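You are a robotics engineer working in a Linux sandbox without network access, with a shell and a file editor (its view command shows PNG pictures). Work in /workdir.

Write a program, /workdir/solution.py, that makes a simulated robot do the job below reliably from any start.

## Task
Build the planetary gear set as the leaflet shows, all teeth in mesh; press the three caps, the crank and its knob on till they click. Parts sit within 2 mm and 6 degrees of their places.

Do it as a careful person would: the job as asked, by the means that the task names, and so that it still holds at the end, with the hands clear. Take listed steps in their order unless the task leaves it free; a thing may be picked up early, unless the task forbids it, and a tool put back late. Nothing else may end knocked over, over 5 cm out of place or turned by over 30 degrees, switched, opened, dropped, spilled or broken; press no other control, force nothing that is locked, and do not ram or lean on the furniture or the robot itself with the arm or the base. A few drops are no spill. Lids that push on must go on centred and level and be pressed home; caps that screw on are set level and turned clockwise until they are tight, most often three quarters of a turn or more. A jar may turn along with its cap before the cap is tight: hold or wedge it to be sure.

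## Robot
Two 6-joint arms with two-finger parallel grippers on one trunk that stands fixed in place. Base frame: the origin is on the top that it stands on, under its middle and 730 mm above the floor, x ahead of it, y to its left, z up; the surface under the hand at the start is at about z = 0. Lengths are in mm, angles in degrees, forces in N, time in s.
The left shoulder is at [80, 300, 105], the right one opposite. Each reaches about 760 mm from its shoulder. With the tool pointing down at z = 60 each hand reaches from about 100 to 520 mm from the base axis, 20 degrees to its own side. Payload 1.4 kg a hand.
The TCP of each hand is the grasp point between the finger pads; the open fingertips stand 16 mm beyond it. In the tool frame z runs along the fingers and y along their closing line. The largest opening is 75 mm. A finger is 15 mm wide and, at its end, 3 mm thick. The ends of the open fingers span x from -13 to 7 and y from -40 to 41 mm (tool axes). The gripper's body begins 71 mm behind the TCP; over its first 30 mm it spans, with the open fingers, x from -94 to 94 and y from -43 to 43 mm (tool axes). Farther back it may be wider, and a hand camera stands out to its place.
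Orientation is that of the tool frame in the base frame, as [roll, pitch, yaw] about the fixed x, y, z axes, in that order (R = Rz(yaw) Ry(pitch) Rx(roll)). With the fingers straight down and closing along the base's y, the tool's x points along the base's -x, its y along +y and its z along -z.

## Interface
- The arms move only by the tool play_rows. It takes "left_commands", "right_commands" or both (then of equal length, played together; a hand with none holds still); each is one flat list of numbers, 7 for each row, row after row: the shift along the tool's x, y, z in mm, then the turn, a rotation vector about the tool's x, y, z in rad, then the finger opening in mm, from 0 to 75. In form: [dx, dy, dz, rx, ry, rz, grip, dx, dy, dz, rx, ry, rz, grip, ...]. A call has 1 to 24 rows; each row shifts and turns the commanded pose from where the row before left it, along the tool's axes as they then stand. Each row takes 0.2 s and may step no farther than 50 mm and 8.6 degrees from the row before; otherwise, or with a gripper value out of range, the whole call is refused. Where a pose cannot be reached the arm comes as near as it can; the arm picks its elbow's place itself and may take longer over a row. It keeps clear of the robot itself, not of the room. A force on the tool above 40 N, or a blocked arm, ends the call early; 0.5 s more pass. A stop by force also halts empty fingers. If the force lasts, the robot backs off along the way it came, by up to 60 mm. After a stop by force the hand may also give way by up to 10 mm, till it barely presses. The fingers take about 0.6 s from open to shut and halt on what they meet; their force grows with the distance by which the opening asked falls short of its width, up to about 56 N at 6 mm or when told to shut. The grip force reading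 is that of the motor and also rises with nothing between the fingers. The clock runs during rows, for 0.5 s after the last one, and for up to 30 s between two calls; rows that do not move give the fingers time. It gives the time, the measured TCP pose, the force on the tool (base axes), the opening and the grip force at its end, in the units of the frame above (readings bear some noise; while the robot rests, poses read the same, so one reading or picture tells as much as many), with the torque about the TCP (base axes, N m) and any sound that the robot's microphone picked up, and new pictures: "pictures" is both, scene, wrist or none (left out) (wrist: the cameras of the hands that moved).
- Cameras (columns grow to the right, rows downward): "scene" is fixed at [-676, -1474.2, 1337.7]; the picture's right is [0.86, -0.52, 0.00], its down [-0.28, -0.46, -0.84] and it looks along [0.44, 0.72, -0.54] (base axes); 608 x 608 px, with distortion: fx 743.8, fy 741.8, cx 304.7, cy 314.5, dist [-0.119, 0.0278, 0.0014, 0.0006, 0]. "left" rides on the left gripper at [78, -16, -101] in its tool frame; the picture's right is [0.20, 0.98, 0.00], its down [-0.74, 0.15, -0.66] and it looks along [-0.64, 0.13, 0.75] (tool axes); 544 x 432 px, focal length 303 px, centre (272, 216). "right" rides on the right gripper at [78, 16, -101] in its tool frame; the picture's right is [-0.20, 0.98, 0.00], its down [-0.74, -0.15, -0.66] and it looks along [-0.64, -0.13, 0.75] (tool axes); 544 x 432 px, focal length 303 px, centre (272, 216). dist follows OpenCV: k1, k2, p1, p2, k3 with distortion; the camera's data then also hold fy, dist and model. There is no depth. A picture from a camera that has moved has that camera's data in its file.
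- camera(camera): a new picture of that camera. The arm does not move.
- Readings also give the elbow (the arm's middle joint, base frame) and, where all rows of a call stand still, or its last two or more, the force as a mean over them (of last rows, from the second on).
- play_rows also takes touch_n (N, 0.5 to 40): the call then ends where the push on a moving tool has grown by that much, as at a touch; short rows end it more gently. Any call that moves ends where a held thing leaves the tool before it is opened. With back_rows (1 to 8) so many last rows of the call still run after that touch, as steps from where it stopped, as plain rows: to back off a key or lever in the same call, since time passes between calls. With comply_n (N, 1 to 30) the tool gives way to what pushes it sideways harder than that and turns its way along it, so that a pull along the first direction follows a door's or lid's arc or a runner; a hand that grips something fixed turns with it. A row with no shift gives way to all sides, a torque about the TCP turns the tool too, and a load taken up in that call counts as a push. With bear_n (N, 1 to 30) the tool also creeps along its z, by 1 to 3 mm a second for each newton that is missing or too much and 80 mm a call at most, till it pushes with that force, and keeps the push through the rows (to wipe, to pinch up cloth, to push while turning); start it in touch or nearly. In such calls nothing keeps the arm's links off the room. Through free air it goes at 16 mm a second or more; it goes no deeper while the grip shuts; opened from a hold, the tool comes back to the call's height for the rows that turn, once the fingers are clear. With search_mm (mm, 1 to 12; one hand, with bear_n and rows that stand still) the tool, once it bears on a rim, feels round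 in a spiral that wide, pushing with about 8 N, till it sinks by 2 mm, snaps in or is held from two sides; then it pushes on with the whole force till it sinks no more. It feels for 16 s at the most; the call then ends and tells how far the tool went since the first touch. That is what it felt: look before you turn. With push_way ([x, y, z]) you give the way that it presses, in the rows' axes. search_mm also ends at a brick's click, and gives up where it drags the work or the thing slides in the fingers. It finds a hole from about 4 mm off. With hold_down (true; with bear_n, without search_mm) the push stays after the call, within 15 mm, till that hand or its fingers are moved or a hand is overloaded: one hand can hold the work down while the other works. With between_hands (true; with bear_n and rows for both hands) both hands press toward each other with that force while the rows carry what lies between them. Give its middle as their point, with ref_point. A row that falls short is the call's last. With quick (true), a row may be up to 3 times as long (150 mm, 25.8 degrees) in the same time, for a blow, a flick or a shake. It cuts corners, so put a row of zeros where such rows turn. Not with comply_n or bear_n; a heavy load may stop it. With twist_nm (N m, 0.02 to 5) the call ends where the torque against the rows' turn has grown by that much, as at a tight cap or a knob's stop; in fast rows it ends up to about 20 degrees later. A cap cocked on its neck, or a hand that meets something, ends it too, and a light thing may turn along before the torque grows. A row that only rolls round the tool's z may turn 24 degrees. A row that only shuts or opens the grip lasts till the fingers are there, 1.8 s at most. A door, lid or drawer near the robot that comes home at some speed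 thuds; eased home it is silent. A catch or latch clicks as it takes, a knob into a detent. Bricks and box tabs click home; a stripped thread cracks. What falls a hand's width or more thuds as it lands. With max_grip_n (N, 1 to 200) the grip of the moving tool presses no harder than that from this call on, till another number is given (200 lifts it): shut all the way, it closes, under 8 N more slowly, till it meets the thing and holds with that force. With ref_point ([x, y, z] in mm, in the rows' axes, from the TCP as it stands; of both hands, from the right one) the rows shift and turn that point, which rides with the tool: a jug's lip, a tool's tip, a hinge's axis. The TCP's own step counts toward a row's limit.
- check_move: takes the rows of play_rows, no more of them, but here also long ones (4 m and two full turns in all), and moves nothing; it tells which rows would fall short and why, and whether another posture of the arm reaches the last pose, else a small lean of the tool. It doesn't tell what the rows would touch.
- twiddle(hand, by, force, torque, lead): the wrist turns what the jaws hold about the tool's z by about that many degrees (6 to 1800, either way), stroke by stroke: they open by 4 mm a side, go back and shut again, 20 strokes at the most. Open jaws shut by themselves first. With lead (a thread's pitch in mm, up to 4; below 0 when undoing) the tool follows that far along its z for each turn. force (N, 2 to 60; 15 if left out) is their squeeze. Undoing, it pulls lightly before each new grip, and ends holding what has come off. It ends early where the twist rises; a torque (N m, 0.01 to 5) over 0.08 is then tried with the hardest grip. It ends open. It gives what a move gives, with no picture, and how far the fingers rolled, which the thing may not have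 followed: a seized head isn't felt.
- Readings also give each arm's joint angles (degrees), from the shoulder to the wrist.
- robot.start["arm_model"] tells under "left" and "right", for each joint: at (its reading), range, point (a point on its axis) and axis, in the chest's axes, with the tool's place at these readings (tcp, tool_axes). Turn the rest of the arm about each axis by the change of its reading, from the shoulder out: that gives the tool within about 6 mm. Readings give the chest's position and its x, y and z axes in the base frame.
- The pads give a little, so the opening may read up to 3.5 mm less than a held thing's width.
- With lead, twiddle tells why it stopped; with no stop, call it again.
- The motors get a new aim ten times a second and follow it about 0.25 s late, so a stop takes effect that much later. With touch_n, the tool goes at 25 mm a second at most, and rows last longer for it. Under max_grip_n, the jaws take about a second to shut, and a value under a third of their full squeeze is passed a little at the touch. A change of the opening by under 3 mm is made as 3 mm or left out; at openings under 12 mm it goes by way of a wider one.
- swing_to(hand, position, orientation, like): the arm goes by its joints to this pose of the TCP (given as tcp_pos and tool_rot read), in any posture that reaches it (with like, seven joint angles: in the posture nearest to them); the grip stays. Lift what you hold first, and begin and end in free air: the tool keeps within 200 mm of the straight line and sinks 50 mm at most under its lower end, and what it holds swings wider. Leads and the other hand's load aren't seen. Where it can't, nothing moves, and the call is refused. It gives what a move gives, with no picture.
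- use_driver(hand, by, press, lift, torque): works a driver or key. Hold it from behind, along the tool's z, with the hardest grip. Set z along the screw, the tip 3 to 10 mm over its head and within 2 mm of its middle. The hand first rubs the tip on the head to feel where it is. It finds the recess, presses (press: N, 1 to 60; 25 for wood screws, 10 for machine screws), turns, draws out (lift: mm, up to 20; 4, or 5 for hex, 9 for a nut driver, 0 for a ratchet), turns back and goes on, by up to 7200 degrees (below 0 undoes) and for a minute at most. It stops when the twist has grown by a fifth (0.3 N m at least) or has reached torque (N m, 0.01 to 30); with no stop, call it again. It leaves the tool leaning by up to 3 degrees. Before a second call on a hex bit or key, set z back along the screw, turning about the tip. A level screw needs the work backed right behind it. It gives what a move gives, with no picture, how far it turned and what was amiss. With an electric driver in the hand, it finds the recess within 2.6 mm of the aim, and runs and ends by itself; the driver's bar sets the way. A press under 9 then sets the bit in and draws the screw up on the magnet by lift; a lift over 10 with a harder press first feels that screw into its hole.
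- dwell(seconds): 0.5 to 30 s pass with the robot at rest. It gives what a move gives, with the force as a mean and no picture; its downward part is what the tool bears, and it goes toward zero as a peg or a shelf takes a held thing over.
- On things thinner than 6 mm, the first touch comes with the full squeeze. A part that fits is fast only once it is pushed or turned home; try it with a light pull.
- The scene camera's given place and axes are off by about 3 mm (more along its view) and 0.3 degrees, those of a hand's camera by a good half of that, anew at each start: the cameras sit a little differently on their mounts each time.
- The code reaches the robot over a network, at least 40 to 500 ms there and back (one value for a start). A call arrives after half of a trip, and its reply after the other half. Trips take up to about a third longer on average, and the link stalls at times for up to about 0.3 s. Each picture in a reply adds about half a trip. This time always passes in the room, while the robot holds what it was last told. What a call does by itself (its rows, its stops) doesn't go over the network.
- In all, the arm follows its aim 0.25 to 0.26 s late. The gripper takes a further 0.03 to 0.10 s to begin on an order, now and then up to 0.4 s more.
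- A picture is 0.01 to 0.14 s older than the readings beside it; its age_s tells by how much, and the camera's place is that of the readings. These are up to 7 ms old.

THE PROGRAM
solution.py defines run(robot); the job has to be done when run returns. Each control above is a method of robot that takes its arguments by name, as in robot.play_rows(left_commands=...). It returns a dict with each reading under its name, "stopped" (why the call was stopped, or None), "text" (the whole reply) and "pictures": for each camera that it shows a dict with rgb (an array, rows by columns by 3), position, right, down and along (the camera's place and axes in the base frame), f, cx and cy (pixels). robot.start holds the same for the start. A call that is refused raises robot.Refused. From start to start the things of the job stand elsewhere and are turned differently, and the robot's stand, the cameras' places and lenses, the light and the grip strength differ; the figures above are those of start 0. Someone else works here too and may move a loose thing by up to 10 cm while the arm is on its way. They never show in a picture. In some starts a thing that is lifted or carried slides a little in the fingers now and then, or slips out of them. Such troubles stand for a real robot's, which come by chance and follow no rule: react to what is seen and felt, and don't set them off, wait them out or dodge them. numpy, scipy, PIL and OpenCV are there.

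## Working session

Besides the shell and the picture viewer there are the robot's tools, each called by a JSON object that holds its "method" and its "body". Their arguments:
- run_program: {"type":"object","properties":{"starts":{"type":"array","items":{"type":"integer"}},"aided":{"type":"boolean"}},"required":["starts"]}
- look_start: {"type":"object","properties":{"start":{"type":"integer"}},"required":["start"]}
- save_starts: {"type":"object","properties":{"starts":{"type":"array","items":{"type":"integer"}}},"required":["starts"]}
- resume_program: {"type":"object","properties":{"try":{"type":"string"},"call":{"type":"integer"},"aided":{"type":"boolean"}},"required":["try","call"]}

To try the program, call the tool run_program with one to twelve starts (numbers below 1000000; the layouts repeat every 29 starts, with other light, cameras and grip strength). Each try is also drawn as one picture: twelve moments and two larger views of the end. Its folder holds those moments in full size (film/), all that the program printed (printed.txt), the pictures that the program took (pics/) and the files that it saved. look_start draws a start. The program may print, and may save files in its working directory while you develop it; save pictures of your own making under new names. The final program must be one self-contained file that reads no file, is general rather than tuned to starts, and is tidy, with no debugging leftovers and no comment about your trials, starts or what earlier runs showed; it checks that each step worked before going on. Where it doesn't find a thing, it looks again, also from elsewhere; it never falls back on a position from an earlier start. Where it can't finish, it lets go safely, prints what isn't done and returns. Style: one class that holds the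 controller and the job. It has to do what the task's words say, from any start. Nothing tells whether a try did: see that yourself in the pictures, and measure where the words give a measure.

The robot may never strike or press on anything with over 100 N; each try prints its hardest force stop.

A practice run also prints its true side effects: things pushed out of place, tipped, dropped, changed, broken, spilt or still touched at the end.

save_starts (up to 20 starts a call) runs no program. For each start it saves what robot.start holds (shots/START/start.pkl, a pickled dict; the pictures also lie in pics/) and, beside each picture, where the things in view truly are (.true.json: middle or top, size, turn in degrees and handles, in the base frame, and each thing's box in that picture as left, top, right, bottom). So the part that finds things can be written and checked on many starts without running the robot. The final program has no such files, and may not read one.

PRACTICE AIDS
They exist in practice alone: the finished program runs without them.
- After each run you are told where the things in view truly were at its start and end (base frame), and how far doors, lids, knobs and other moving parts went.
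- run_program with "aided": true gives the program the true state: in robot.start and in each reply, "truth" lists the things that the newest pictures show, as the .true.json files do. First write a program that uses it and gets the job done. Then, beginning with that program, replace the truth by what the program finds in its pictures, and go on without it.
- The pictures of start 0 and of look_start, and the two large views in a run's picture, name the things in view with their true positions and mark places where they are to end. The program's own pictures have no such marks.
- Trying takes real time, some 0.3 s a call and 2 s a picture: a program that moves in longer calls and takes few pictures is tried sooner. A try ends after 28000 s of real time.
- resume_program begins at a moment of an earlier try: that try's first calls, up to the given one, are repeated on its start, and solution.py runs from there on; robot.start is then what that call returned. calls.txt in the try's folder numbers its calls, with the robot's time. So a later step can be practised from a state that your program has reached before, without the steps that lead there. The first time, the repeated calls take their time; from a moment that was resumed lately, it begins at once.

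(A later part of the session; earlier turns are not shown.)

```bash
cd /workdir && cat src/e_job.py src/f_see.py
```

```text
# ---------------------------------------------------------------- the job

LIFT, GAPE, SLACKEN = 45.0, 14.0, 6.0
RELAY_COST, PATIENCE = 6, 14
SIDEWAYS = np.array([0.5, 0.5, 0, 0.5, 0.5, 0.5])
CELL, GRID_START, GRID_SIZE = 8.0, np.array([-80, -720, 0]), (112, 181, 42)
# The robot's own mast and shoulders.
ROBOT_POSTS = np.array([(0, 0, 0, 60, 800), (60, 300, 0, 72, 220), (60, -300, 0, 72, 220)], float)
LOW_AIR = (0, 0, 0, 2000, 32)
# How far a part may be from where it is expected: before the calibration, after it, and in a close look.
ROUGH, FAIR, FINE = (20, 20, 12, 3, 3, 15), (8, 8, 3, 1.2, 1.2, 15), (4, 4, 0.4, 0.25, 0.25, 8)
# Postures to look from: distance and bearing from the shoulder (outward above zero), and the opening.
OUTLOOKS = [(300, 12, 75), (335, -15, 0), (335, -42, 0), (270, -66, 0), (200, -42, 75), (135, -8, 0), (230, 35, 75)]
PARKING = (230, 35)


class Setback(Exception):
    """A step did not work out; the job may go on from a new look."""


class Lost(Setback):
    """Something has to be looked for all over the table."""


class Moved(Setback):
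    """Something is elsewhere now."""


class Awkward(Setback):
    """The part has to be gripped anew."""


class GearBuilder:
    """Surveys the table, then fetches, fits and checks the parts one by one."""

    def __init__(self, robot):
        self.robot = robot
        self.arms = [Record(name=name, side=side, errors=np.zeros(len(ERROR_SPREAD)), stand=np.eye(4), grip=75.0,
                            held=None, parked=False) for name, side in SIDES.items()]
        self.take_readings(robot.start)
        for arm in self.arms:
            arm.aim = arm.read
            arm.mount = arm.given_mount = inverse(arm.read) @ camera_pose(robot.start["pictures"][arm.name])
        self.base, self.mat = None, Record(pose=np.eye(4))
        self.loose, self.fitted, self.sightings, self.shunned = [], [], [], []
        self.room = np.full(GRID_SIZE, 500.0)
        self.surveys = self.clicks = 0

    # ------------------------------------------------------------ moving

    def take_readings(self, reply):
        self.reply = reply
        for arm in self.arms:
            rotation = Rotation.from_euler("xyz", reply[f"{arm.name}_tool_rot"], degrees=True).as_matrix()
            arm.read, arm.opening = pose(reply[f"{arm.name}_tcp_pos"], rotation), reply[f"{arm.name}_opening"]
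            arm.force = np.array(reply[f"{arm.name}_wrist_force"])

    def tool(self, arm, joints=None):
        """Where the tool truly is, now or at these joint readings."""
        joints = joints_for(arm.side, arm.read) if joints is None else joints
        return arm.stand @ chain(arm.side, joints + bending(arm.side, joints) @ arm.errors[:10])[2]

    def joints_to_read(self, arm, tool):
        """The joint readings at which the tool is truly at this pose."""
        joints = true = joints_for(arm.side, inverse(arm.stand) @ tool)
        if np.isnan(true).any():
            raise Setback(f"a pose is beyond the {arm.name} arm")
        for _ in range(2):
            joints = true - bending(arm.side, joints) @ arm.errors[:10]
        return joints

    def play(self, arm, path):
        """Moves the arm's aim through poses, given as they would read; tells why it stopped, if it did."""
        rows = []
        for before, after in zip([arm.aim] + path, path):
            step = offset(after, before)
            count = math.ceil(max(np.linalg.norm(step[:3]) / 40, np.linalg.norm(step[3:]) / 8, 1))
            for k in range(count):
                row = inverse(nudged(before, step * k / count)) @ nudged(before, step * (k + 1) / count)
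                rows.append(np.r_[row[:3, 3], np.radians(turn_vector(row)), arm.grip])
        arm.aim = path[-1]
        for first in range(0, len(rows), 24):
            commands = {f"{arm.name}_commands": np.concatenate(rows[first:first + 24]).tolist()}
            try:
                self.take_readings(self.robot.play_rows(**commands))
            except self.robot.Refused as refusal:
                arm.aim = arm.read
                return str(refusal)
            self.clicks += any(sound in self.reply["text"] for sound in ("snap", "click"))
            if self.reply["stopped"] or "out of reach" in self.reply["text"]:
                arm.aim = arm.read
                return self.reply["stopped"] or "out of reach"
        return None

    @staticmethod
    def learn_sag(arm, share):
        """In free air: takes a share of the arm's lag to be lasting, so that the aim is where it comes to rest."""
        arm.aim = nudged(arm.aim, share * offset(arm.read, arm.aim))

    def glide(self, arm, tool, stride=10.0, lasting=0.0):
        """Moves the tool straight to a true pose, allowing for the share of the present lag that will last."""
        goal = chain(arm.side, self.joints_to_read(arm, tool))[2]
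        step = offset(nudged(goal, lasting * offset(arm.aim, arm.read)), arm.aim)
        count = math.ceil(max(np.linalg.norm(step[:3]) / stride, np.linalg.norm(step[3:]) / 4, 1))
        return self.play(arm, [nudged(arm.aim, step * (k + 1) / count) for k in range(count)])

    def settle(self, arm, tool, tolerance=0.5):
        """Corrects the lag of the soft joints until the tool is at a true pose."""
        for _ in range(14):
            step = offset(tool, self.tool(arm))
            if math.hypot(*step[:2]) < tolerance and abs(step[2]) < 2 * tolerance and np.linalg.norm(step[3:]) < 0.6:
                return
            if self.glide(arm, tool, lasting=0.6) or math.dist(arm.aim[:3, 3], arm.read[:3, 3]) > 11:
                self.glide(arm, shift(z=5) @ self.tool(arm))
                raise Setback(f"something is in the way of the {arm.name} hand")
            self.learn_sag(arm, 0.12)

    def set_grip(self, arm, opening):
        arm.grip = float(np.clip(opening, 0, 75))
        self.play(arm, [arm.aim])

    def press(self, arm, force):
        """Pushes straight down with the fingertips and eases off again; the soft joints are the spring."""
        joints = joints_for(arm.side, arm.read)
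        places, axes, tool = chain(arm.side, joints)
        torques = -force * np.cross(axes, apply(tool, [0, 0, 13]) - places)[:, 2]
        strain = np.clip(joints + 1.06 * torques / STIFFNESS, LOWEST + 1, HIGHEST - 1) - joints
        path = [chain(arm.side, joints + share * strain)[2] for share in np.linspace(0.2, 1, int(force / 2.5))]
        if not self.play(arm, path + path[-1:] * 3):
            self.play(arm, path[-2::-2] + path[:1])
            self.play(arm, [arm.read])

    def rise(self, arm, height):
        """Lifts the tool straight up, as far toward that height as the arm allows."""
        goals = [shift(z=share * height) @ self.tool(arm) for share in (1, 0.8, 0.6, 0.4, 0.2)]
        for goal in goals:
            if self.margins(arm, goal).min() > 1:
                self.glide(arm, goal, 8, SIDEWAYS)
                return

    def travel(self, arm, joints):
        """Takes the arm to these joint readings by the lowest way that is clear; the other arm parks first."""
        for other in self.arms:
            if other is not arm and self.surveys:
                self.park(other)
        arm.parked = False
        ends, posts = (joints_for(arm.side, arm.read), joints), np.vstack([self.posts(arm.held), LOW_AIR])
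        wanted = min(14, *self.clearance(arm, ends, posts) - 1)
        routes = [np.array(start + end[::-1]) for start in self.ways_out(arm, ends[0])
                  for end in self.ways_out(arm, ends[1])]
        lengths = [np.cumsum(np.r_[0, np.abs(np.diff(route, axis=0) * [1.3, 1.3, 1.3, 1, 1, 0.7]).max(axis=1) + 1e-6])
                   for route in routes]
        best, best_gap = None, -np.inf
        for route, length in sorted(zip(routes, lengths), key=lambda pair: pair[1][-1]):
            count = math.ceil(length[-1] / (2.6 if arm.held else 3.4)) + 1
            share = np.arange(1, count + 1) / count
            along = length[-1] * (share - 0.4 * np.sin(2 * np.pi * share) / (2 * np.pi))
            postures = np.array([np.interp(along, length, column) for column in route.T]).T
            gap = self.clearance(arm, postures, posts).min()
            if gap > best_gap:
                best, best_gap = postures, gap
            if gap >= wanted:
                break
        stopped = self.play(arm, [chain(arm.side, posture)[2] for posture in best])
        if stopped:
            self.shunned.append((arm, self.tool(arm, joints)))
            raise Setback(f"the {arm.name} arm did not get there ({stopped})")
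        self.learn_sag(arm, 0.3)

    def ways_out(self, arm, joints):
        """Ways from a posture up into free air, as lists of postures."""
        ways = [[joints]]
        higher = joints_for(arm.side, shift(z=30) @ chain(arm.side, joints)[2])
        if np.all((higher > LOWEST + 1) & (higher < HIGHEST - 1)):
            ways.append([joints, higher])
        drawn_in = np.r_[joints[0], 0, 93, 80, 90, joints[5]]
        return ways + [ways[-1] + [ways[-1][-1] + share * (drawn_in - ways[-1][-1])] for share in (0.25, 0.55, 1)]

    def outlook(self, arm, distance, bearing, yaw=0):
        """The joint readings that hold the hand high over the table, its camera looking down and ahead."""
        x, y = circle(distance, 1, 60, 300, bearing)[0]
        tool = tool_at(x, arm.side * y, 160, arm.side * (bearing + yaw), distance / 28 - 5)
        return joints_for(arm.side, tool)

    def park(self, arm):
        if not arm.parked:
            arm.parked = True
            self.travel(arm, self.outlook(arm, *PARKING))
            arm.parked = True

    # ------------------------------------------------------------ keeping clear

    def posts(self, without=None):
        parts = [self.base] * (self.base is not None) + self.fitted + self.loose
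        return np.vstack([ROBOT_POSTS] + [posts_of(part.kind, self.place_of(part))
                                          for part in parts if part is not without])

    def place_of(self, part):
        return self.base.pose @ part.seat if any(part is other for other in self.fitted) else part.pose

    def gaps(self, tools, balls, posts):
        """For each tool pose, how far the balls stay from the table and the posts, and from all else."""
        points = np.einsum("nij,bj->nbi", tools[:, :3, :3], balls[:, :3]) + tools[:, None, :3, 3]
        low, high = points.min(axis=(0, 1))[:2], points.max(axis=(0, 1))[:2]
        reach = (posts[:, 2] + posts[:, 3] + balls[:, 3].max() + 30)[:, None]
        near = np.all((posts[:, :2] > low - reach) & (posts[:, :2] < high + reach), axis=1)
        hard = np.minimum(points[..., 2], distances(points, posts[near]) if near.any() else np.inf)
        soft = ndimage.map_coordinates(self.room, np.moveaxis((points - GRID_START) / CELL, -1, 0), order=1,
                                       mode="nearest")
        return (hard - balls[:, 3]).min(axis=1), (soft - balls[:, 3]).min(axis=1)

    def clearance(self, arm, postures, posts):
        """How far the hand and its load stay from everything, in each of these postures."""
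        balls = [finger_balls(*sorted([arm.opening, max(arm.grip, arm.opening * (arm.held is not None))])),
                 body_balls(arm.side)]
        if arm.held:
            points = arm.held.kind.shape.points
            balls.append(np.pad(apply(arm.in_hand, points[::max(1, len(points) // 70)]), ((0, 0), (0, 1))))
        return np.minimum(*self.gaps(np.array([self.tool(arm, posture) for posture in postures]),
                                     np.vstack(balls), posts))

    def margins(self, arm, tools):
        """How far each joint stays from its ends at these true tool poses."""
        joints = joints_for(arm.side, inverse(arm.stand) @ tools) - arm.errors[:6]
        return np.nan_to_num(np.minimum(joints - LOWEST, HIGHEST - joints), nan=-99)

    def effort(self, arm, tools, openings, lift, posts):
        """The cost of working at each tool pose, coming from so far above it; infinite where it can't be done."""
        shape, tools = tools.shape[:-2], tools.reshape(-1, 4, 4)
        margins = np.minimum(self.margins(arm, tools), self.margins(arm, shift(z=lift) @ tools))
        usable = (margins.min(axis=1) > 2.5) & (np.abs(tools[:, 2, 1]) < 0.15) & (tools[:, 2, 2] < -0.3)
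        cost, tools = np.full(len(tools), np.inf), tools[usable]
        if len(tools):
            tips, tips_room = self.gaps(tools, finger_balls(*openings), posts)
            body, body_room = self.gaps(tools, body_balls(arm.side), posts)
            room = np.minimum(tips_room, body_room)
            total = ((np.degrees(np.arccos(np.minimum(-tools[:, 2, 2], 1))) / 22) ** 2
                     + 4 * ramp((margins[usable] * [1, 1, 1, 2.5, 1, 1]).min(axis=1), 16, 2) ** 2
                     + 2 * ramp(tips, 3, 0.5) ** 2 + 6 * ramp(body, 22, 2) ** 2 + (np.maximum(22 - room, 0) / 7) ** 2)
            for other, tool in self.shunned:
                apart = (np.linalg.norm(tools[:, :3, 3] - tool[:3, 3], axis=1) / 80
                         + np.linalg.norm(tools[:, :3, :3] - tool[:3, :3], axis=(1, 2)) / 0.9)
                total += 5 * (other is arm) * ramp(apart, 1.5, 0.5)
            cost[usable] = np.where((tips > 0.3) & (body > 2), total, np.inf)
        return cost.reshape(shape)

    # ------------------------------------------------------------ looking

    def look(self, arm):
        picture = self.robot.camera(camera=arm.name)["pictures"][arm.name]
        arm.read = camera_pose(picture) @ inverse(arm.given_mount)
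        view = develop(picture)
        view.arm, view.joints, view.opening = arm, joints_for(arm.side, arm.read), arm.opening
        self.aim(view)
        return view

    def aim(self, view):
        """Gives a view its pose by the newest calibration, and the mask of what the hand hides in it."""
        view.tool = self.tool(view.arm, view.joints)
        view.pose = view.tool @ view.arm.mount
        mask = cover(view, fingers(view.opening), view.tool)
        view.hand = grown(mask, 5)
        view.hand[250:] = grown(mask, 15)[250:]
        view.hand[325:] = 1
        view.hidden = view.hand
        if view.arm.held:
            load = cover(view, view.arm.held.kind.shape, view.tool @ view.arm.in_hand)
            view.hidden = np.maximum(view.hand, grown(load, 5))

    def calibrate_mount(self, arm, views):
        """Finds how the camera truly sits on the hand, from the fingers' outlines."""
        steps = []
        for view in views:
            hand = Record(shape=fingers(view.opening), colour="finger")
            below = np.zeros_like(view.hidden)
            below[290:] = 1
            fit = match(view, [member(hand, below)], view.tool, (2, 2, 2, 0.2, 0.2, 0.2), (10, 6, 4, 2.5, 2, 2))
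            if fit and fit.share > 0.5 and view.opening > 50:
                steps.append(offset(inverse(fit.pose) @ view.pose, arm.mount))
        if steps:
            arm.mount = nudged(arm.mount, np.median(steps, axis=0))
< truncated lines 282-284 >
..."Keeps a sighting of a mark, something that lies flat on the table, to calibrate the arms by."""
        lever = np.eye(6)
        lever[:3, 3:] = np.radians(np.cross(np.eye(3), seen[:3, 3] - view.tool[:3, 3] - [0, 0, 150])).T
        noise = lever @ np.diag([0.35, 0.35, 0.25, 0.1, 0.1, 0.12]) ** 2 @ lever.T
        self.sightings.append(Record(
            arm=view.arm, joints=view.joints, bending=bending(view.arm.side, view.joints), mark=mark,
            relative=inverse(view.pose) @ seen, information=blurred(information, noise)))

    def sight_mat(self, view):
        fit = match_grid(view, heading(self.mat.pose))
        if fit:
            self.sight(view, self.mat, fit.pose, fit.information)
        return fit

    def sight_part(self, view, part, fit):
        seen = nudged(fit.pose, np.linalg.solve(fit.information + np.diag(np.repeat([15.0, 8], 3) ** -2), fit.pull))
        part.mark = part.mark or Record(pose=at_rest(part.kind, fit.pose))
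        sight = np.r_[unit(seen[:3, 3] - view.pose[:3, 3]), 0, 0, 0]
        noise = np.diag([0, 0, 0, 0.4, 0.4, 0.2 if part.kind.period > 30 else 100]) ** 2 + 2 * np.outer(sight, sight)
        self.sight(view, part.mark, nearest_copy(part.kind, seen, part.mark.pose, twins=True),
                   blurred(fit.information, noise))

    def calibrate(self, softnesses=(400, 40, 12)):
        """Solves for the arms' errors and the marks' places that explain all sightings best."""
        marks = {id(sighting.mark): sighting.mark for sighting in self.sightings}
        count = len(ERROR_SPREAD)
        columns = {key: 2 * count + 3 * index + np.arange(3) for index, key in enumerate(marks)}
        for softness in softnesses:
            stiffness = np.r_[np.tile(ERROR_SPREAD ** -2.0, 2), np.full(3 * len(marks), 1e-3)]
            normal = np.diag(stiffness)
            right = -stiffness * np.r_[self.arms[0].errors, self.arms[1].errors, np.zeros(3 * len(marks))]
            for sighting in self.sightings:
                arm = sighting.arm
                places, axes, tool = chain(arm.side, sighting.joints + sighting.bending @ arm.errors[:10])
                seen = tool @ arm.mount @ sighting.relative
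                places, axes = np.vstack([places, np.zeros((2, 3))]), np.vstack([axes, np.eye(2, 3)])
                twists = np.c_[np.radians(np.cross(axes, seen[:3, 3] - places)), axes].T
                slopes = np.c_[twists[:, :6] @ sighting.bending, np.eye(6, 3), twists[:, 6:], -np.eye(6)[:, [0, 1, 5]]]
                miss = offset(sighting.mark.pose, arm.stand @ seen)
                weight = sighting.information / (1 + miss @ sighting.information @ miss / softness)
                index = np.r_[count * (arm is self.arms[1]) + np.arange(count), columns[id(sighting.mark)]]
                normal[np.ix_(index, index)] += slopes.T @ weight @ slopes
                right[index] += slopes.T @ weight @ miss
            step = np.linalg.solve(normal, right)
            for arm, change in zip(self.arms, step[:2 * count].reshape(2, -1)):
                arm.errors = arm.errors + change
                arm.stand = nudged(np.eye(4), np.r_[arm.errors[10:], 0])
            for key, mark in marks.items():
                x, y, yaw = step[columns[key]]
                mark.pose = nudged(mark.pose, np.array([x, y, 0, 0, 0, yaw]))

    @staticmethod
    def likeliest_twin(view, part, place, hidden):
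        """Adds what this view tells of a part's detail; gives the turn that all views so far ask for."""
        if len(part.kind.twins) == 1:
            return np.eye(4)
        part.evidence = part.evidence + twin_evidence(view, part.kind, place, hidden)
        best = int(np.argmax(part.evidence))
        part.evidence = np.roll(part.evidence, -best)
        return part.kind.twins[best]

    # ------------------------------------------------------------ surveying

    def survey(self):
        """Looks over the table with both hands, each time from other places, and lists what lies there."""
        views, aside = [], wrap(13.0 * self.surveys, 30)
        for arm in self.arms:
            for distance, bearing, opening in OUTLOOKS:
                arm.grip = arm.grip if arm.held else opening
                self.travel(arm, self.outlook(arm, distance, bearing + aside, 2 * aside))
                views.append(self.look(arm))
            if not self.surveys:
                self.calibrate_mount(arm, views[-len(OUTLOOKS):])
        arm.parked = self.arms[0].parked = True
        self.surveys += 1
        for view in sorted(views, key=lambda view: -likeness(view, "mat").mean()):
            self.aim(view)
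            if self.sight_mat(view):
                self.calibrate()
        self.loose = [arm.held for arm in self.arms if arm.held]
        wanted = [BASE] * (not self.fitted) + STEPS[len(self.fitted):]
        for kind in (BASE, RING, CARRIER, SUN, CRANK, PLANET, CAP, KNOB):
            count = sum(other is kind for other in wanted) - sum(part.kind is kind for part in self.loose)
            if count:
                self.loose += self.gather(views, kind, count)
        for view in views:
            self.aim(view)
        if self.fitted:
            for view in sorted(views, key=lambda view: -shows(view, BASE, self.base.pose)):
                if self.follow_set(view, FAIR) or self.search_set(view):
                    break
        else:
            self.base = next((part for part in self.loose if part.kind is BASE), None)
            self.loose = [part for part in self.loose if part is not self.base]
        for part in self.loose + [self.base] * (self.base is not None and not self.fitted):
            if part.mark:
                part.pose = nearest_copy(part.kind, part.mark.pose, part.pose, twins=True)
        self.map_room(views)

    def gather(self, views, kind, count):
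        """The likeliest parts of a kind in these views, up to the count; each find betters the calibration."""
        parts, gate = [], 70 if kind.period >= 10 and kind is not PLANET else 22
        for view in views:
            self.aim(view)
            known = len(self.sightings)
            for fit in detect(view, kind, ROUGH):
                found = Record(kind=kind, pose=at_rest(kind, fit.pose), mark=None, score=0.0,
                               evidence=np.zeros(len(kind.twins)))
                if self.fitted and math.dist(middle_of(found)[:2], self.base.pose[:2, 3]) < 65:
                    continue
                alike = [part for part in parts if abs(part.pose[2, 2] ** 2 - found.pose[2, 2] ** 2) < 0.5]
                part = min(alike, key=lambda part: math.dist(middle_of(part), middle_of(found)), default=None)
                if part is None or math.dist(middle_of(part), middle_of(found)) > gate:
                    part = found
                    parts.append(part)
                grounded = on_table(view, kind, fit.pose)
                part.score += fit.score ** 2 * (0.08 + grounded)
                seen = nearest_copy(kind, fit.pose, part.pose, twins=True)
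                part.pose = part.pose @ self.likeliest_twin(view, part, seen, view.hidden)
                if grounded > 0.6 and fit.score > 0.55 and tilt(fit.pose) < 30:
                    self.sight_part(view, part, fit)
            if len(self.sightings) > known:
                self.calibrate()
                for part in parts:
                    if part.mark:
                        part.pose = nearest_copy(kind, part.mark.pose, part.pose, twins=True)
        return sorted(parts, key=lambda part: -part.score)[:count]

    def map_room(self, views):
        """Maps how far each point is from what is not the job's: the leaflets behind the mat, and all else.

        Wherever no view shows mat or wood, something may stand that rises as steeply as a leaflet.
        """
        cells = np.moveaxis(np.indices(GRID_SIZE[:2] + (1,)), 0, -1)[:, :, 0] * CELL + GRID_START
        mat, wood = np.zeros((2,) + GRID_SIZE[:2])
        for view in views:
            spots = project(view, cells)
            shown = (sample(view.hidden, spots, 1.0) < 0.1) & (apply(inverse(view.pose), cells)[..., 2] > 50)
            for seen, colour in ((mat, "mat"), (wood, "wood")):
                np.maximum(seen, shown * sample(cv2.blur(likeness(view, colour), (5, 5)), spots), out=seen)
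        labels = ndimage.label(ndimage.binary_opening(mat > 0.6, iterations=2))[0]
        green = labels == np.argmax(np.bincount(labels.ravel())[1:], axis=0) + 1 if labels.any() else labels == 0
        x = cells[..., 0]
        far = np.percentile((x * green).max(axis=0)[green.any(axis=0)], 60)
        own = distances(cells, self.posts() * [1, 1, 1, 1, 0] + [0, 0, 0, 0, 100]) < 16
        free = ndimage.binary_opening((mat + wood > 0.6) | own | (x < 170), iterations=2, border_value=1)
        heights = np.maximum(np.minimum(2.1 * CELL * ndimage.distance_transform_edt(~free), 135),
                             np.minimum(2.1 * (x - far), 280) * ~free)
        self.room = CELL * ndimage.distance_transform_edt(np.arange(1, GRID_SIZE[2] + 1) * CELL > heights[..., None])

    # ------------------------------------------------------------ close looks

    def inspect(self, arm):
        """Takes a picture and brings up to date the load, the calibration, the set and the loose parts in it."""
        view = self.look(arm)
        if arm.held:
            self.follow_load(view)
        self.sight_mat(view)
        parts = [part for part in self.loose if part is not arm.held and shows(view, part.kind, part.pose) > 0.3
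                 and math.dist(middle_of(part), view.pose[:3, 3]) < 330]
        fits = [(part, self.follow_part(view, part)) for part in parts]
        if shows(view, BASE, self.base.pose) > 0.2:
            fits.append((self.base, self.follow_set(view, FAIR)))
        fits = [(part, fit) for part, fit in fits if fit]
        for part, fit in fits:
            if part.mark and math.dist(part.mark.pose[:2, 3], fit.pose[:2, 3]) > 12:
                part.mark = None
            if tilt(fit.pose) < 30:
                self.sight_part(view, part, fit)
        before = view.pose
        self.calibrate((40, 12))
        self.aim(view)
        view.seen = []
        for part, fit in fits:
            place = view.pose @ inverse(before) @ fit.pose
            part.pose = at_rest(part.kind, place)
            if self.follow_set(view, FINE) if part is self.base else self.fix_part(view, part, place):
                view.seen.append(part)
        return view

    def follow_part(self, view, part):
        """The fit of a loose part near where it was last seen."""
        turns = (0, 1 / 3, -1 / 3) if 0 < part.kind.period <= 30 else (0,)
        return best_match(view, part.kind, [part.pose @ spin(2, part.kind.period * share) for share in turns], FAIR)

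    def fix_part(self, view, part, place):
        """Takes a loose part's pose from a close fit that starts at this place."""
        fit = match(view, [member(part.kind, view.hidden)], place, FINE, (2.5, 2, 2), expected=part.pose)
        if fit:
            part.pose = at_rest(part.kind, fit.pose @ self.likeliest_twin(view, part, fit.pose, view.hidden))
        return fit

    def members(self, view, place):
        """The base and the parts on it, each with the mask of what may hide it."""
        group, hidden = [], view.hidden
        for part in self.fitted[::-1]:
            play = (0.4 if part.kind is RING else 0.2, 3.0 if part.kind.period else 0.01)
            group.insert(0, member(part.kind, hidden, part.seat, play, part.home[:2, 3]))
            hidden = np.maximum(hidden, grown(cover(view, part.kind.shape, place @ part.seat), 3))
        return [member(BASE, hidden)] + group

    def match_set(self, view, start, slack):
        """The fit of the base with all that is on it, if it convinces."""
        group = self.members(view, start)
        fit = match(view, group, start, slack, (2.5, 2, 2) if slack is FINE else (12, 8, 5, 3, 2, 2))
        if fit and fit.count > 60 and fit.share > 0.5 and group[0].share > 0.45:
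            fit.group = group
            return fit
        return None

    def follow_set(self, view, slack):
        """Takes the pose of the base, and how its parts are turned, from this view."""
        fit = self.match_set(view, self.base.pose, slack)
        if fit and slack is FINE:
            for part, one in zip(self.fitted, fit.group[1:]):
                if one.count > 20 and one.share > 0.55:
                    part.seat = one.seat
                    part.seat = part.seat @ self.likeliest_twin(view, part, fit.pose @ part.seat, one.hidden)
        if fit:
            self.base.pose = fit.pose if slack is FINE else at_rest(BASE, fit.pose)
        if fit and slack is FINE and len(self.fitted) < 2:
            self.base.pose = fit.pose @ self.likeliest_twin(view, self.base, fit.pose, view.hidden)
        return fit

    def search_set(self, view):
        """Looks for the set all over this view, in case it has been moved."""
        starts = [pose(found.pose[:3, 3] * [1, 1, 0]) @ spin(2, heading(self.base.pose) + angle)
                  for found in detect(view, RING if self.fitted else BASE, ROUGH) for angle in range(-50, 61, 10)]
        fits = [fit for fit in (self.match_set(view, start, FAIR) for start in starts) if fit]
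        if fits:
            best = max(fits, key=lambda fit: fit.count - abs(wrap(heading(fit.pose) - heading(self.base.pose))) / 3)
            self.base.pose, self.base.mark = at_rest(BASE, best.pose), None
            self.base.evidence = 0 * self.base.evidence
        return bool(fits)

    def follow_load(self, view):
        """Measures how the held part sits in the fingers; it may have slid or swung in them."""
        arm, kind = view.arm, view.arm.held.kind
        pads = view.tool @ shift(z=10)
        seat = shift(z=-10) @ arm.gripped
        last = view.tool @ arm.in_hand @ inverse(seat)

        def attempt(start, slack):
            return match(view, [member(kind, view.hand, seat)], start, slack, axes=pads[:3, :3], expected=pads)

        fit = attempt(last, (1.0, 0.4, 0.4, 0.7, 1.5, 2.5))
        if not fit or fit.share < 0.55 or math.dist(fit.pose[:3, 3], pads[:3, 3]) > 1.8:
            slips = [shift(x, 0, z) @ spin(1, swing) for x, z in ((0, 0), (0, 4), (5, 0), (-5, 0))
                     for swing in (0, 12, -12)]
            fits = [attempt(last @ slip, (2, 0.4, 3, 1, 6, 4)) for slip in slips]
            slid = max((other for other in fits if other), key=lambda other: other.count, default=None)
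            if slid and (not fit or slid.count > 1.25 * fit.count + 2 or fit.share > 0.55):
                fit, arm.gripped = slid, inverse(view.tool) @ slid.pose @ seat
        if fit and fit.count >= 6:
            twin = self.likeliest_twin(view, arm.held, fit.pose @ seat, view.hand)
            arm.in_hand, arm.gripped = inverse(view.tool) @ fit.pose @ seat @ twin, arm.gripped @ twin
            self.aim(view)
        return fit
```

```bash
cd /workdir && cat src/g_do.py
```

```text
    # ------------------------------------------------------------ planning

    def seats(self, kind):
        """Where the next part of this kind may sit, in the base's axes."""
        def on_base(wanted):
            return [part.seat for part in self.fitted if part.kind is wanted]

        pins = [pin for pin in PINS if all(math.dist(pin, seat[:2, 3]) > 10 for seat in on_base(kind))]
        if kind is PLANET:
            return [shift(*pin, PLATE) @ spin(2, 15 + 3 * wrap(heading(on_base(RING)[0]), 10)) for pin in pins]
        if kind is SUN:
            phases = [np.exp(12j * math.radians(15 - heading(seat))) for seat in on_base(PLANET)]
            return [shift(z=PLATE) @ spin(2, np.angle(sum(phases), deg=True) / 12)]
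        if kind is CAP:
            return [shift(*pin, 29.7) for pin in pins]
        if kind is CRANK:
            ways = heading(on_base(SUN)[0]) + np.arange(0, 360, 90)
            return [shift(z=41.5) @ spin(2, min(ways, key=lambda way: abs(wrap(way + 90, 120))))]
        if kind is KNOB:
            return [on_base(CRANK)[0] @ shift(CRANK_REACH, 0, 9)]
        return [shift(z=PLATE if kind is RING else 20)]

    def top(self):
        """The height of all that stands on the base."""
        return max([36.0] + [apply(part.seat, part.kind.shape.points)[:, 2].max() for part in self.fitted])

    def hover(self, seat):
        """How high over its seat a part is clear of the set."""
        return self.top() + 15 - seat[2, 3]

    def table_effort(self, arm, part, tools):
        width = part.kind.width
        return self.effort(arm, tools, (width, width + GAPE), LIFT, self.posts(part))

    def seat_effort(self, arm, part, seat, tools):
        """The cost of fitting a part with these tool poses; a flat line of sight tells little of its place."""
        kind, tools = part.kind, shift(z=part.kind.release) @ tools
        flatness = -tools[..., 2, :3] @ unit(arm.mount[:3, 3])
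        return (self.effort(arm, tools, (kind.width, kind.width + SLACKEN), self.hover(seat) - kind.release,
                            self.posts(part)) + (np.maximum(flatness + 0.7, 0) / 0.17) ** 2)

    def free_rests(self, part):
        """Poses on free spots of the table where a part could be put down, as an array of spots by turns."""
        kind = part.kind
        spots = np.array([(x, y, 40) for x in range(200, 441, 40) for y in range(-240, 361, 60)], float)
        radius = np.linalg.norm((kind.shape.points - kind.middle)[:, :2], axis=1).max()
        room = np.minimum(distances(spots * [1, 1, 0], self.posts(part)),
                          self.room[tuple(((spots - GRID_START) / CELL).astype(int).T)]) - radius
        spots = spots[np.argsort(-np.minimum(room, 60) + np.hypot(*(spots[:, :2] - [300, 0]).T) / 20)[:14]]
        rests = [at_rest(kind, part.pose)] + [rest for rest in kind.rests if abs(tilt(rest) - tilt(part.pose)) > 45]
        turned = [spin(2, yaw) @ shift(*-apply(rest, kind.middle)[:2]) @ rest for rest in rests[:1]
                  for yaw in range(0, 360 if 45 < tilt(rest) < 135 else max(kind.period, 1), 30)]
        return np.array([shift(x, y) @ np.array(turned) for x, y, _ in spots])

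    def plan(self, kind):
        """Chooses the part, the arm and the grip; and a place to put it down, if no one grip will do."""
        parts = [part for part in self.loose if part.kind is kind]
        if not parts or not self.base:
            raise Lost(f"the {kind.name if self.base else 'base'} is not to be seen")
        takes = np.array([[self.table_effort(arm, part, part.pose @ kind.grips) for arm in self.arms]
                          for part in parts]) + np.array([2 * ramp(part.score, 0.5, 0) for part in parts])[:, None, None, None]
        gives = np.array([np.min([self.seat_effort(arm, parts[0], seat, self.base.pose @ seat @ kind.grips)
                                  for seat in self.seats(kind)], axis=(0, 1)) for arm in self.arms])
        onward, rests = gives, None
        if (takes + gives[:, None]).min() > takes.min() + gives.min() + RELAY_COST or takes.min() == np.inf:
            part = parts[np.argmin(takes.min(axis=(1, 2, 3)))]
            rests = self.free_rests(part)
            stops = np.array([np.concatenate([self.table_effort(arm, part, spot[:, None, None] @ kind.grips)
                                              for spot in rests]).min(axis=1) for arm in self.arms])
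            for _ in range(2):
                relays = stops + RELAY_COST + (stops + onward[:, None]).min(axis=(0, 2))[:, None]
                onward = np.minimum(gives, relays.min(axis=1))
        total = takes + onward[:, None]
        which, hand, copy, variant = np.unravel_index(np.argmin(total), total.shape)
        if total.min() == np.inf:
            raise Lost(f"no hand can take the {kind.name} to its place")
        direct = gives[hand, variant] <= onward[hand, variant]
        rest = None if direct else rests.reshape(-1, 4, 4)[np.argmin(relays[hand, :, variant])]
        return parts[which], self.arms[hand], kind.grips[copy, variant], rest

    # ------------------------------------------------------------ picking and putting down

    def find(self, arm, part):
        """Looks for a loose part under the hand; tells how far it lies from where it was expected."""
        expected = part.pose
        view = self.inspect(arm)
        if any(part is other for other in view.seen):
            pass
        elif filled(view, part.kind, part.pose) > 0.5:
            self.fix_part(view, part, part.pose)
        else:
            others = [middle_of(other) for other in self.loose + self.fitted if other is not part]
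            places = [at_rest(part.kind, fit.pose) for fit in detect(view, part.kind, FAIR)]
            places = [place for place in places
                      if all(math.dist(apply(place, part.kind.middle), other) > 12 for other in others)
                      and math.dist(place[:2, 3], self.base.pose[:2, 3]) > 60]
            if not places:
                raise Lost(f"the {part.kind.name} is no longer there")
            place = min(places, key=lambda place: math.dist(place[:3, 3], expected[:3, 3]))
            part.pose, part.mark = nearest_copy(part.kind, place, expected, twins=True), None
            part.evidence = 0 * part.evidence
            self.fix_part(view, part, part.pose)
        if not part.kind.period:
            part.pose = nearest_copy(part.kind, part.pose, expected)
        return np.linalg.norm(offset(part.pose, expected) * [1, 1, 1, 0.6, 0.6, 0.6])

    def pick(self, arm, part, grip):
        """Takes a loose part; tells False if it lies otherwise than planned, so that a new plan is due."""
        kind = part.kind
        arm.grip = kind.width + GAPE
        self.travel(arm, self.joints_to_read(arm, shift(z=LIFT) @ part.pose @ grip))
        for height in (LIFT, 14, 0):
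            if height < LIFT:
                self.descend(arm, shift(z=height) @ part.pose @ grip)
            try:
                moved = self.find(arm, part)
            except Lost:
                self.rise(arm, LIFT - height)
                raise
            if moved > (20, 8, 4)[(LIFT, 14, 0).index(height)]:
                self.rise(arm, LIFT - height)
                return False
        self.settle(arm, part.pose @ grip, 0.7)
        self.set_grip(arm, 0)
        if not -4.5 < arm.opening - kind.width < 2:
            self.set_grip(arm, kind.width + GAPE)
            self.rise(arm, LIFT)
            raise Setback(f"the fingers did not close on the {kind.name}")
        step = offset(inverse(self.tool(arm)) @ part.pose @ grip, np.eye(4)) * [1, 0, 1, 0, 1, 0]
        arm.held, arm.in_hand, part.mark = part, nudged(np.eye(4), step) @ inverse(grip), None
        arm.gripped = arm.in_hand
        self.rise(arm, LIFT)
        self.check_hold(arm)
        self.inspect(arm)
        return True

    def descend(self, arm, tool):
        """Goes down to a true pose, with a care for anything in the way."""
        self.settle(arm, shift(z=self.tool(arm)[2, 3] - tool[2, 3]) @ tool, 1.2)
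        while self.tool(arm)[2, 3] - tool[2, 3] > 18:
            self.settle(arm, shift(z=self.tool(arm)[2, 3] - tool[2, 3] - 14) @ tool, 2)
        self.settle(arm, tool, 0.8)

    def check_hold(self, arm):
        part = arm.held
        if arm.opening < part.kind.width - 5:
            arm.held = None
            self.loose = [other for other in self.loose if other is not part]
            raise Lost(f"the {part.kind.name} slipped out of the fingers")

    def let_go(self, arm):
        part, arm.held = arm.held, None
        part.pose = self.tool(arm) @ arm.in_hand
        self.set_grip(arm, part.kind.width + SLACKEN)

    def withdraw(self, arm):
        """Lifts the fingers clear of the set."""
        lowest = apply(self.tool(arm), finger_balls(0, arm.opening)[:, :3])[:, 2].min()
        self.rise(arm, max(self.top() + 10 - lowest, 5))

    def put_down(self, arm, rests):
        """Puts the held part on the table, in the easiest of these poses."""
        part = arm.held
        tools = np.concatenate([copies(part.kind, rest) for rest in rests]) @ inverse(arm.in_hand)
        costs = self.table_effort(arm, part, tools)
        if costs.min() == np.inf:
            raise Setback(f"the {part.kind.name} cannot be put down there")
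        tool = tools[np.argmin(costs)]
        self.travel(arm, self.joints_to_read(arm, shift(z=LIFT) @ tool))
        self.check_hold(arm)
        self.inspect(arm)
        self.descend(arm, shift(z=3) @ tool)
        self.glide(arm, shift(z=-0.5) @ tool)
        self.let_go(arm)
        self.rise(arm, LIFT)
        part.pose = at_rest(part.kind, part.pose)

    # ------------------------------------------------------------ fitting

    def choose_seat(self, arm):
        """The seat, in the base's axes, that the held part gets to most easily."""
        part = arm.held
        options = [(cost, copy) for seat in self.seats(part.kind) for cost, copy in zip(
            self.seat_effort(arm, part, seat, self.base.pose @ copies(part.kind, seat) @ inverse(arm.in_hand)),
            copies(part.kind, seat))]
        cost, seat = min(options, key=lambda option: option[0])
        if cost == np.inf:
            raise Awkward(f"the {part.kind.name} cannot be fitted as it is held")
        return seat

    def over(self, arm, seat, height):
        """The tool pose that holds the load so high over its seat."""
        return shift(z=height) @ self.base.pose @ seat @ inverse(arm.in_hand)

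    def view_set(self, arm):
        view = self.inspect(arm)
        if not any(part is self.base for part in view.seen):
            raise Moved("the set has been moved") if self.search_set(view) else Lost("the set is not to be seen")
        return view

    def line_up(self, arm):
        """Brings the held part just over the place where it starts to fit; gives its seat."""
        kind = arm.held.kind
        for _ in range(4):
            seat = self.choose_seat(arm)
            self.travel(arm, self.joints_to_read(arm, self.over(arm, seat, self.hover(seat))))
            self.check_hold(arm)
            self.view_set(arm)
            seat = self.choose_seat(arm) if self.astray(arm, seat) > 15 else self.nearest_seat(kind, seat)
            if self.astray(arm, seat) < 15:
                break
        else:
            raise Setback(f"the {kind.name} does not come over its place")
        self.descend(arm, self.over(arm, seat, kind.entry + 3.5))
        for _ in range(4):
            self.view_set(arm)
            seat = self.nearest_seat(kind, seat)
            astray = self.astray(arm, seat)
            self.settle(arm, self.over(arm, seat, kind.entry + 2.5), 0.35)
            if astray < 1.2:
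                return seat
        raise Setback(f"the {kind.name} does not line up")

    def nearest_seat(self, kind, seat):
        options = np.concatenate([copies(kind, other) for other in self.seats(kind)])
        return min(options, key=lambda option: np.linalg.norm(offset(option, seat)))

    def astray(self, arm, seat):
        step = offset(self.tool(arm) @ arm.in_hand, self.base.pose @ seat)
        return np.linalg.norm(step * [1, 1, 0, 0.4, 0.4, 0.4])

    def height_over(self, arm, seat):
        return (self.tool(arm) @ arm.in_hand - self.base.pose @ seat)[2, 3]

    def lower(self, arm, seat, end):
        """Lowers the held part toward a height over its seat, working it in where it catches; tells how far it got.

        The aim runs 7 mm ahead of the soft arm at most, which pushes with some 5 N.
        """
        kind, height, wiggles, stalls = arm.held.kind, self.height_over(arm, seat), 0, 0
        while height > end + 1 and stalls < 2:
            stopped = self.glide(arm, self.over(arm, seat, max(end - 2 * stalls - 1, height - 7)), 2.5, SIDEWAYS)
            stalls = stalls + 1 if self.height_over(arm, seat) > height - 1.5 else 0
            height = self.height_over(arm, seat)
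            if stalls and not stopped and height > end + (3 if kind.clicks else 1.5) and wiggles < 3:
                wiggles, stalls = wiggles + 1, 0
                self.wiggle(arm, self.base.pose @ seat @ shift(z=height), 0.4 + 0.8 * wiggles, 3.5 * wiggles)
                height = self.height_over(arm, seat)
        self.play(arm, [nudged(arm.read, offset(arm.aim, arm.read) / 4)])
        return height

    def wiggle(self, arm, axis, radius, angle):
        """Moves the tool round in a small circle and turns it to and fro about a part's axis."""
        centre = pose((arm.read @ inverse(self.tool(arm)) @ axis)[:3, 3])
        self.play(arm, [centre @ shift(*circle(radius * math.sin(math.pi * k / 18) ** 0.5, 1, start=40 * k)[0])
                        @ spin(2, angle * math.sin(math.pi * k / 9)) @ inverse(centre) @ arm.aim
                        for k in range(1, 18)] + [arm.aim])

    def fit_in(self, arm):
        """Puts the held part on its seat, presses it home if it clicks, and lets go."""
        part, kind = arm.held, arm.held.kind
        seat, clicks = self.line_up(arm), self.clicks
        height = self.lower(arm, seat, kind.release)
        self.base.mark = None
        if height > min(kind.release + 3, kind.entry - 2.5):
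            self.rise(arm, self.hover(seat) - height)
            raise Setback(f"the {kind.name} did not go on")
        for force in (20, 28):
            if kind.clicks and self.clicks == clicks:
                self.press(arm, force)
        if kind is KNOB and self.clicks > clicks:
            seat = self.turn_crank(arm) @ seat
        self.let_go(arm)
        self.loose = [other for other in self.loose if other is not part]
        part.seat = part.home = seat
        part.clicked, part.sure, part.arm, part.presses = self.clicks > clicks, False, arm, 0
        self.fitted.append(part)
        self.withdraw(arm)

    def turn_crank(self, arm):
        """Takes the crank by its knob to where the leaflet has it; gives that turn, in the base's axes."""
        angle = -wrap(heading(self.fitted[-1].seat) + 90, 120)
        if abs(angle) < 2:
            return np.eye(4)
        self.glide(arm, self.base.pose @ spin(2, angle) @ inverse(self.base.pose) @ self.tool(arm), 1.5, SIDEWAYS)
        for part in self.fitted:
            part.seat = part.seat @ spin(2, angle * GEARING.get(part.kind.name, 0))
        return spin(2, angle)

    def rise_over_seat(self, view, part):
        """How far the highest side of a part's foot stands over its seat; None if it is not there at all."""
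        seat = self.base.pose @ part.seat
        fits = [match(view, [member(part.kind, view.hidden)], shift(z=height) @ seat, (0.3, 0.3, 6, 1.5, 1.5, 8),
                      expected=seat) for height in np.arange(0, part.kind.entry + 3, 4)]
        fit = max((fit for fit in fits if fit), key=lambda fit: fit.count, default=None)
        if not fit or fit.share < 0.45:
            return None
        radius = np.abs(part.kind.shape.points[:, 1]).max()
        return (fit.pose - seat)[2, 3] + radius * math.sin(math.radians(tilt(inverse(seat) @ fit.pose)))

    def check_seat(self, part):
        """Looks how the newest part sits, and presses on it if it is not home."""
        height = self.rise_over_seat(self.view_set(part.arm), part)
        if height is None:
            self.fitted.pop()
            raise Lost(f"the {part.kind.name} is not in its place")
        if height < 1.6 and (part.clicked or not part.kind.clicks or part.presses >= 2):
            part.sure = True
        else:
            self.press_on(part, height)

    def press_on(self, part, height):
        """Presses on top of a part with the empty fingers."""
        kind, clicks = part.kind, self.clicks
        opening, tools = kind.thumbs
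        part.presses += 1
        place = self.base.pose @ part.seat
        costs = np.array([self.effort(arm, place @ tools, (opening, opening), self.hover(part.seat), self.posts(part))
                          + 3 * (arm is not part.arm) for arm in self.arms])
        if costs.min() == np.inf:
            raise Setback(f"no hand can press on the {kind.name}")
        hand, *index = np.unravel_index(np.argmin(costs), costs.shape)
        arm = part.arm = self.arms[hand]

        def above(lift):
            return shift(z=lift) @ self.base.pose @ part.seat @ tools[tuple(index)]

        arm.grip = opening
        self.travel(arm, self.joints_to_read(arm, above(self.hover(part.seat) - 5)))
        self.view_set(arm)
        self.descend(arm, above(height + 5))
        self.view_set(arm)
        self.settle(arm, above(height + 3))
        self.glide(arm, above(height - 4), 2.5)
        if kind.clicks:
            self.press(arm, 28)
        else:
            self.glide(arm, above(-3), 2.5)
            self.wiggle(arm, place, 1, 8)
        part.clicked |= self.clicks > clicks
        self.base.mark = None
        self.withdraw(arm)

    # ------------------------------------------------------------ the whole job

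    def next_step(self):
        """Does what comes next for the part whose turn it is."""
        if self.fitted and not self.fitted[-1].sure:
            self.check_seat(self.fitted[-1])
            return
        arm = next((arm for arm in self.arms if arm.held), None)
        if arm is None:
            part, arm, grip, rest = self.plan(STEPS[len(self.fitted)])
            if not self.pick(arm, part, grip):
                return
            if rest is not None:
                self.put_down(arm, [rest])
                return
        try:
            self.fit_in(arm)
        except Awkward:
            self.put_down(arm, self.free_rests(arm.held).reshape(-1, 4, 4))

    def done(self):
        return sum(part.sure for part in self.fitted)

    def build(self):
        """Works through the steps; gives up after many tries in a row that bring no part home."""
        tries, lost = 0, not self.surveys
        while self.done() < len(STEPS) and tries < PATIENCE:
            done = self.done()
            try:
                if lost:
                    self.survey()
                lost = False
                self.next_step()
            except Setback as setback:
                print(f"Setback: {setback}.")
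                lost = lost or isinstance(setback, Lost)
            tries = 0 if self.done() > done else tries + 1

    def finish(self):
        """Puts down what is still held, takes the hands away and tells how far the job got."""
        for arm in self.arms:
            with suppress(Setback):
                if arm.held:
                    self.put_down(arm, self.free_rests(arm.held).reshape(-1, 4, 4))
            if arm.held:
                self.let_go(arm)
            with suppress(Setback):
                self.park(arm)
        missing = [part.kind.name for part in self.fitted if not part.sure or part.kind.clicks and not part.clicked]
        missing += [kind.name for kind in STEPS[len(self.fitted):]]
        print(f"Not done: {', '.join(missing)}." if missing else "The gear set is built.")


def run(robot):
    builder = GearBuilder(robot)
    try:
        builder.build()
    finally:
        builder.finish()
```

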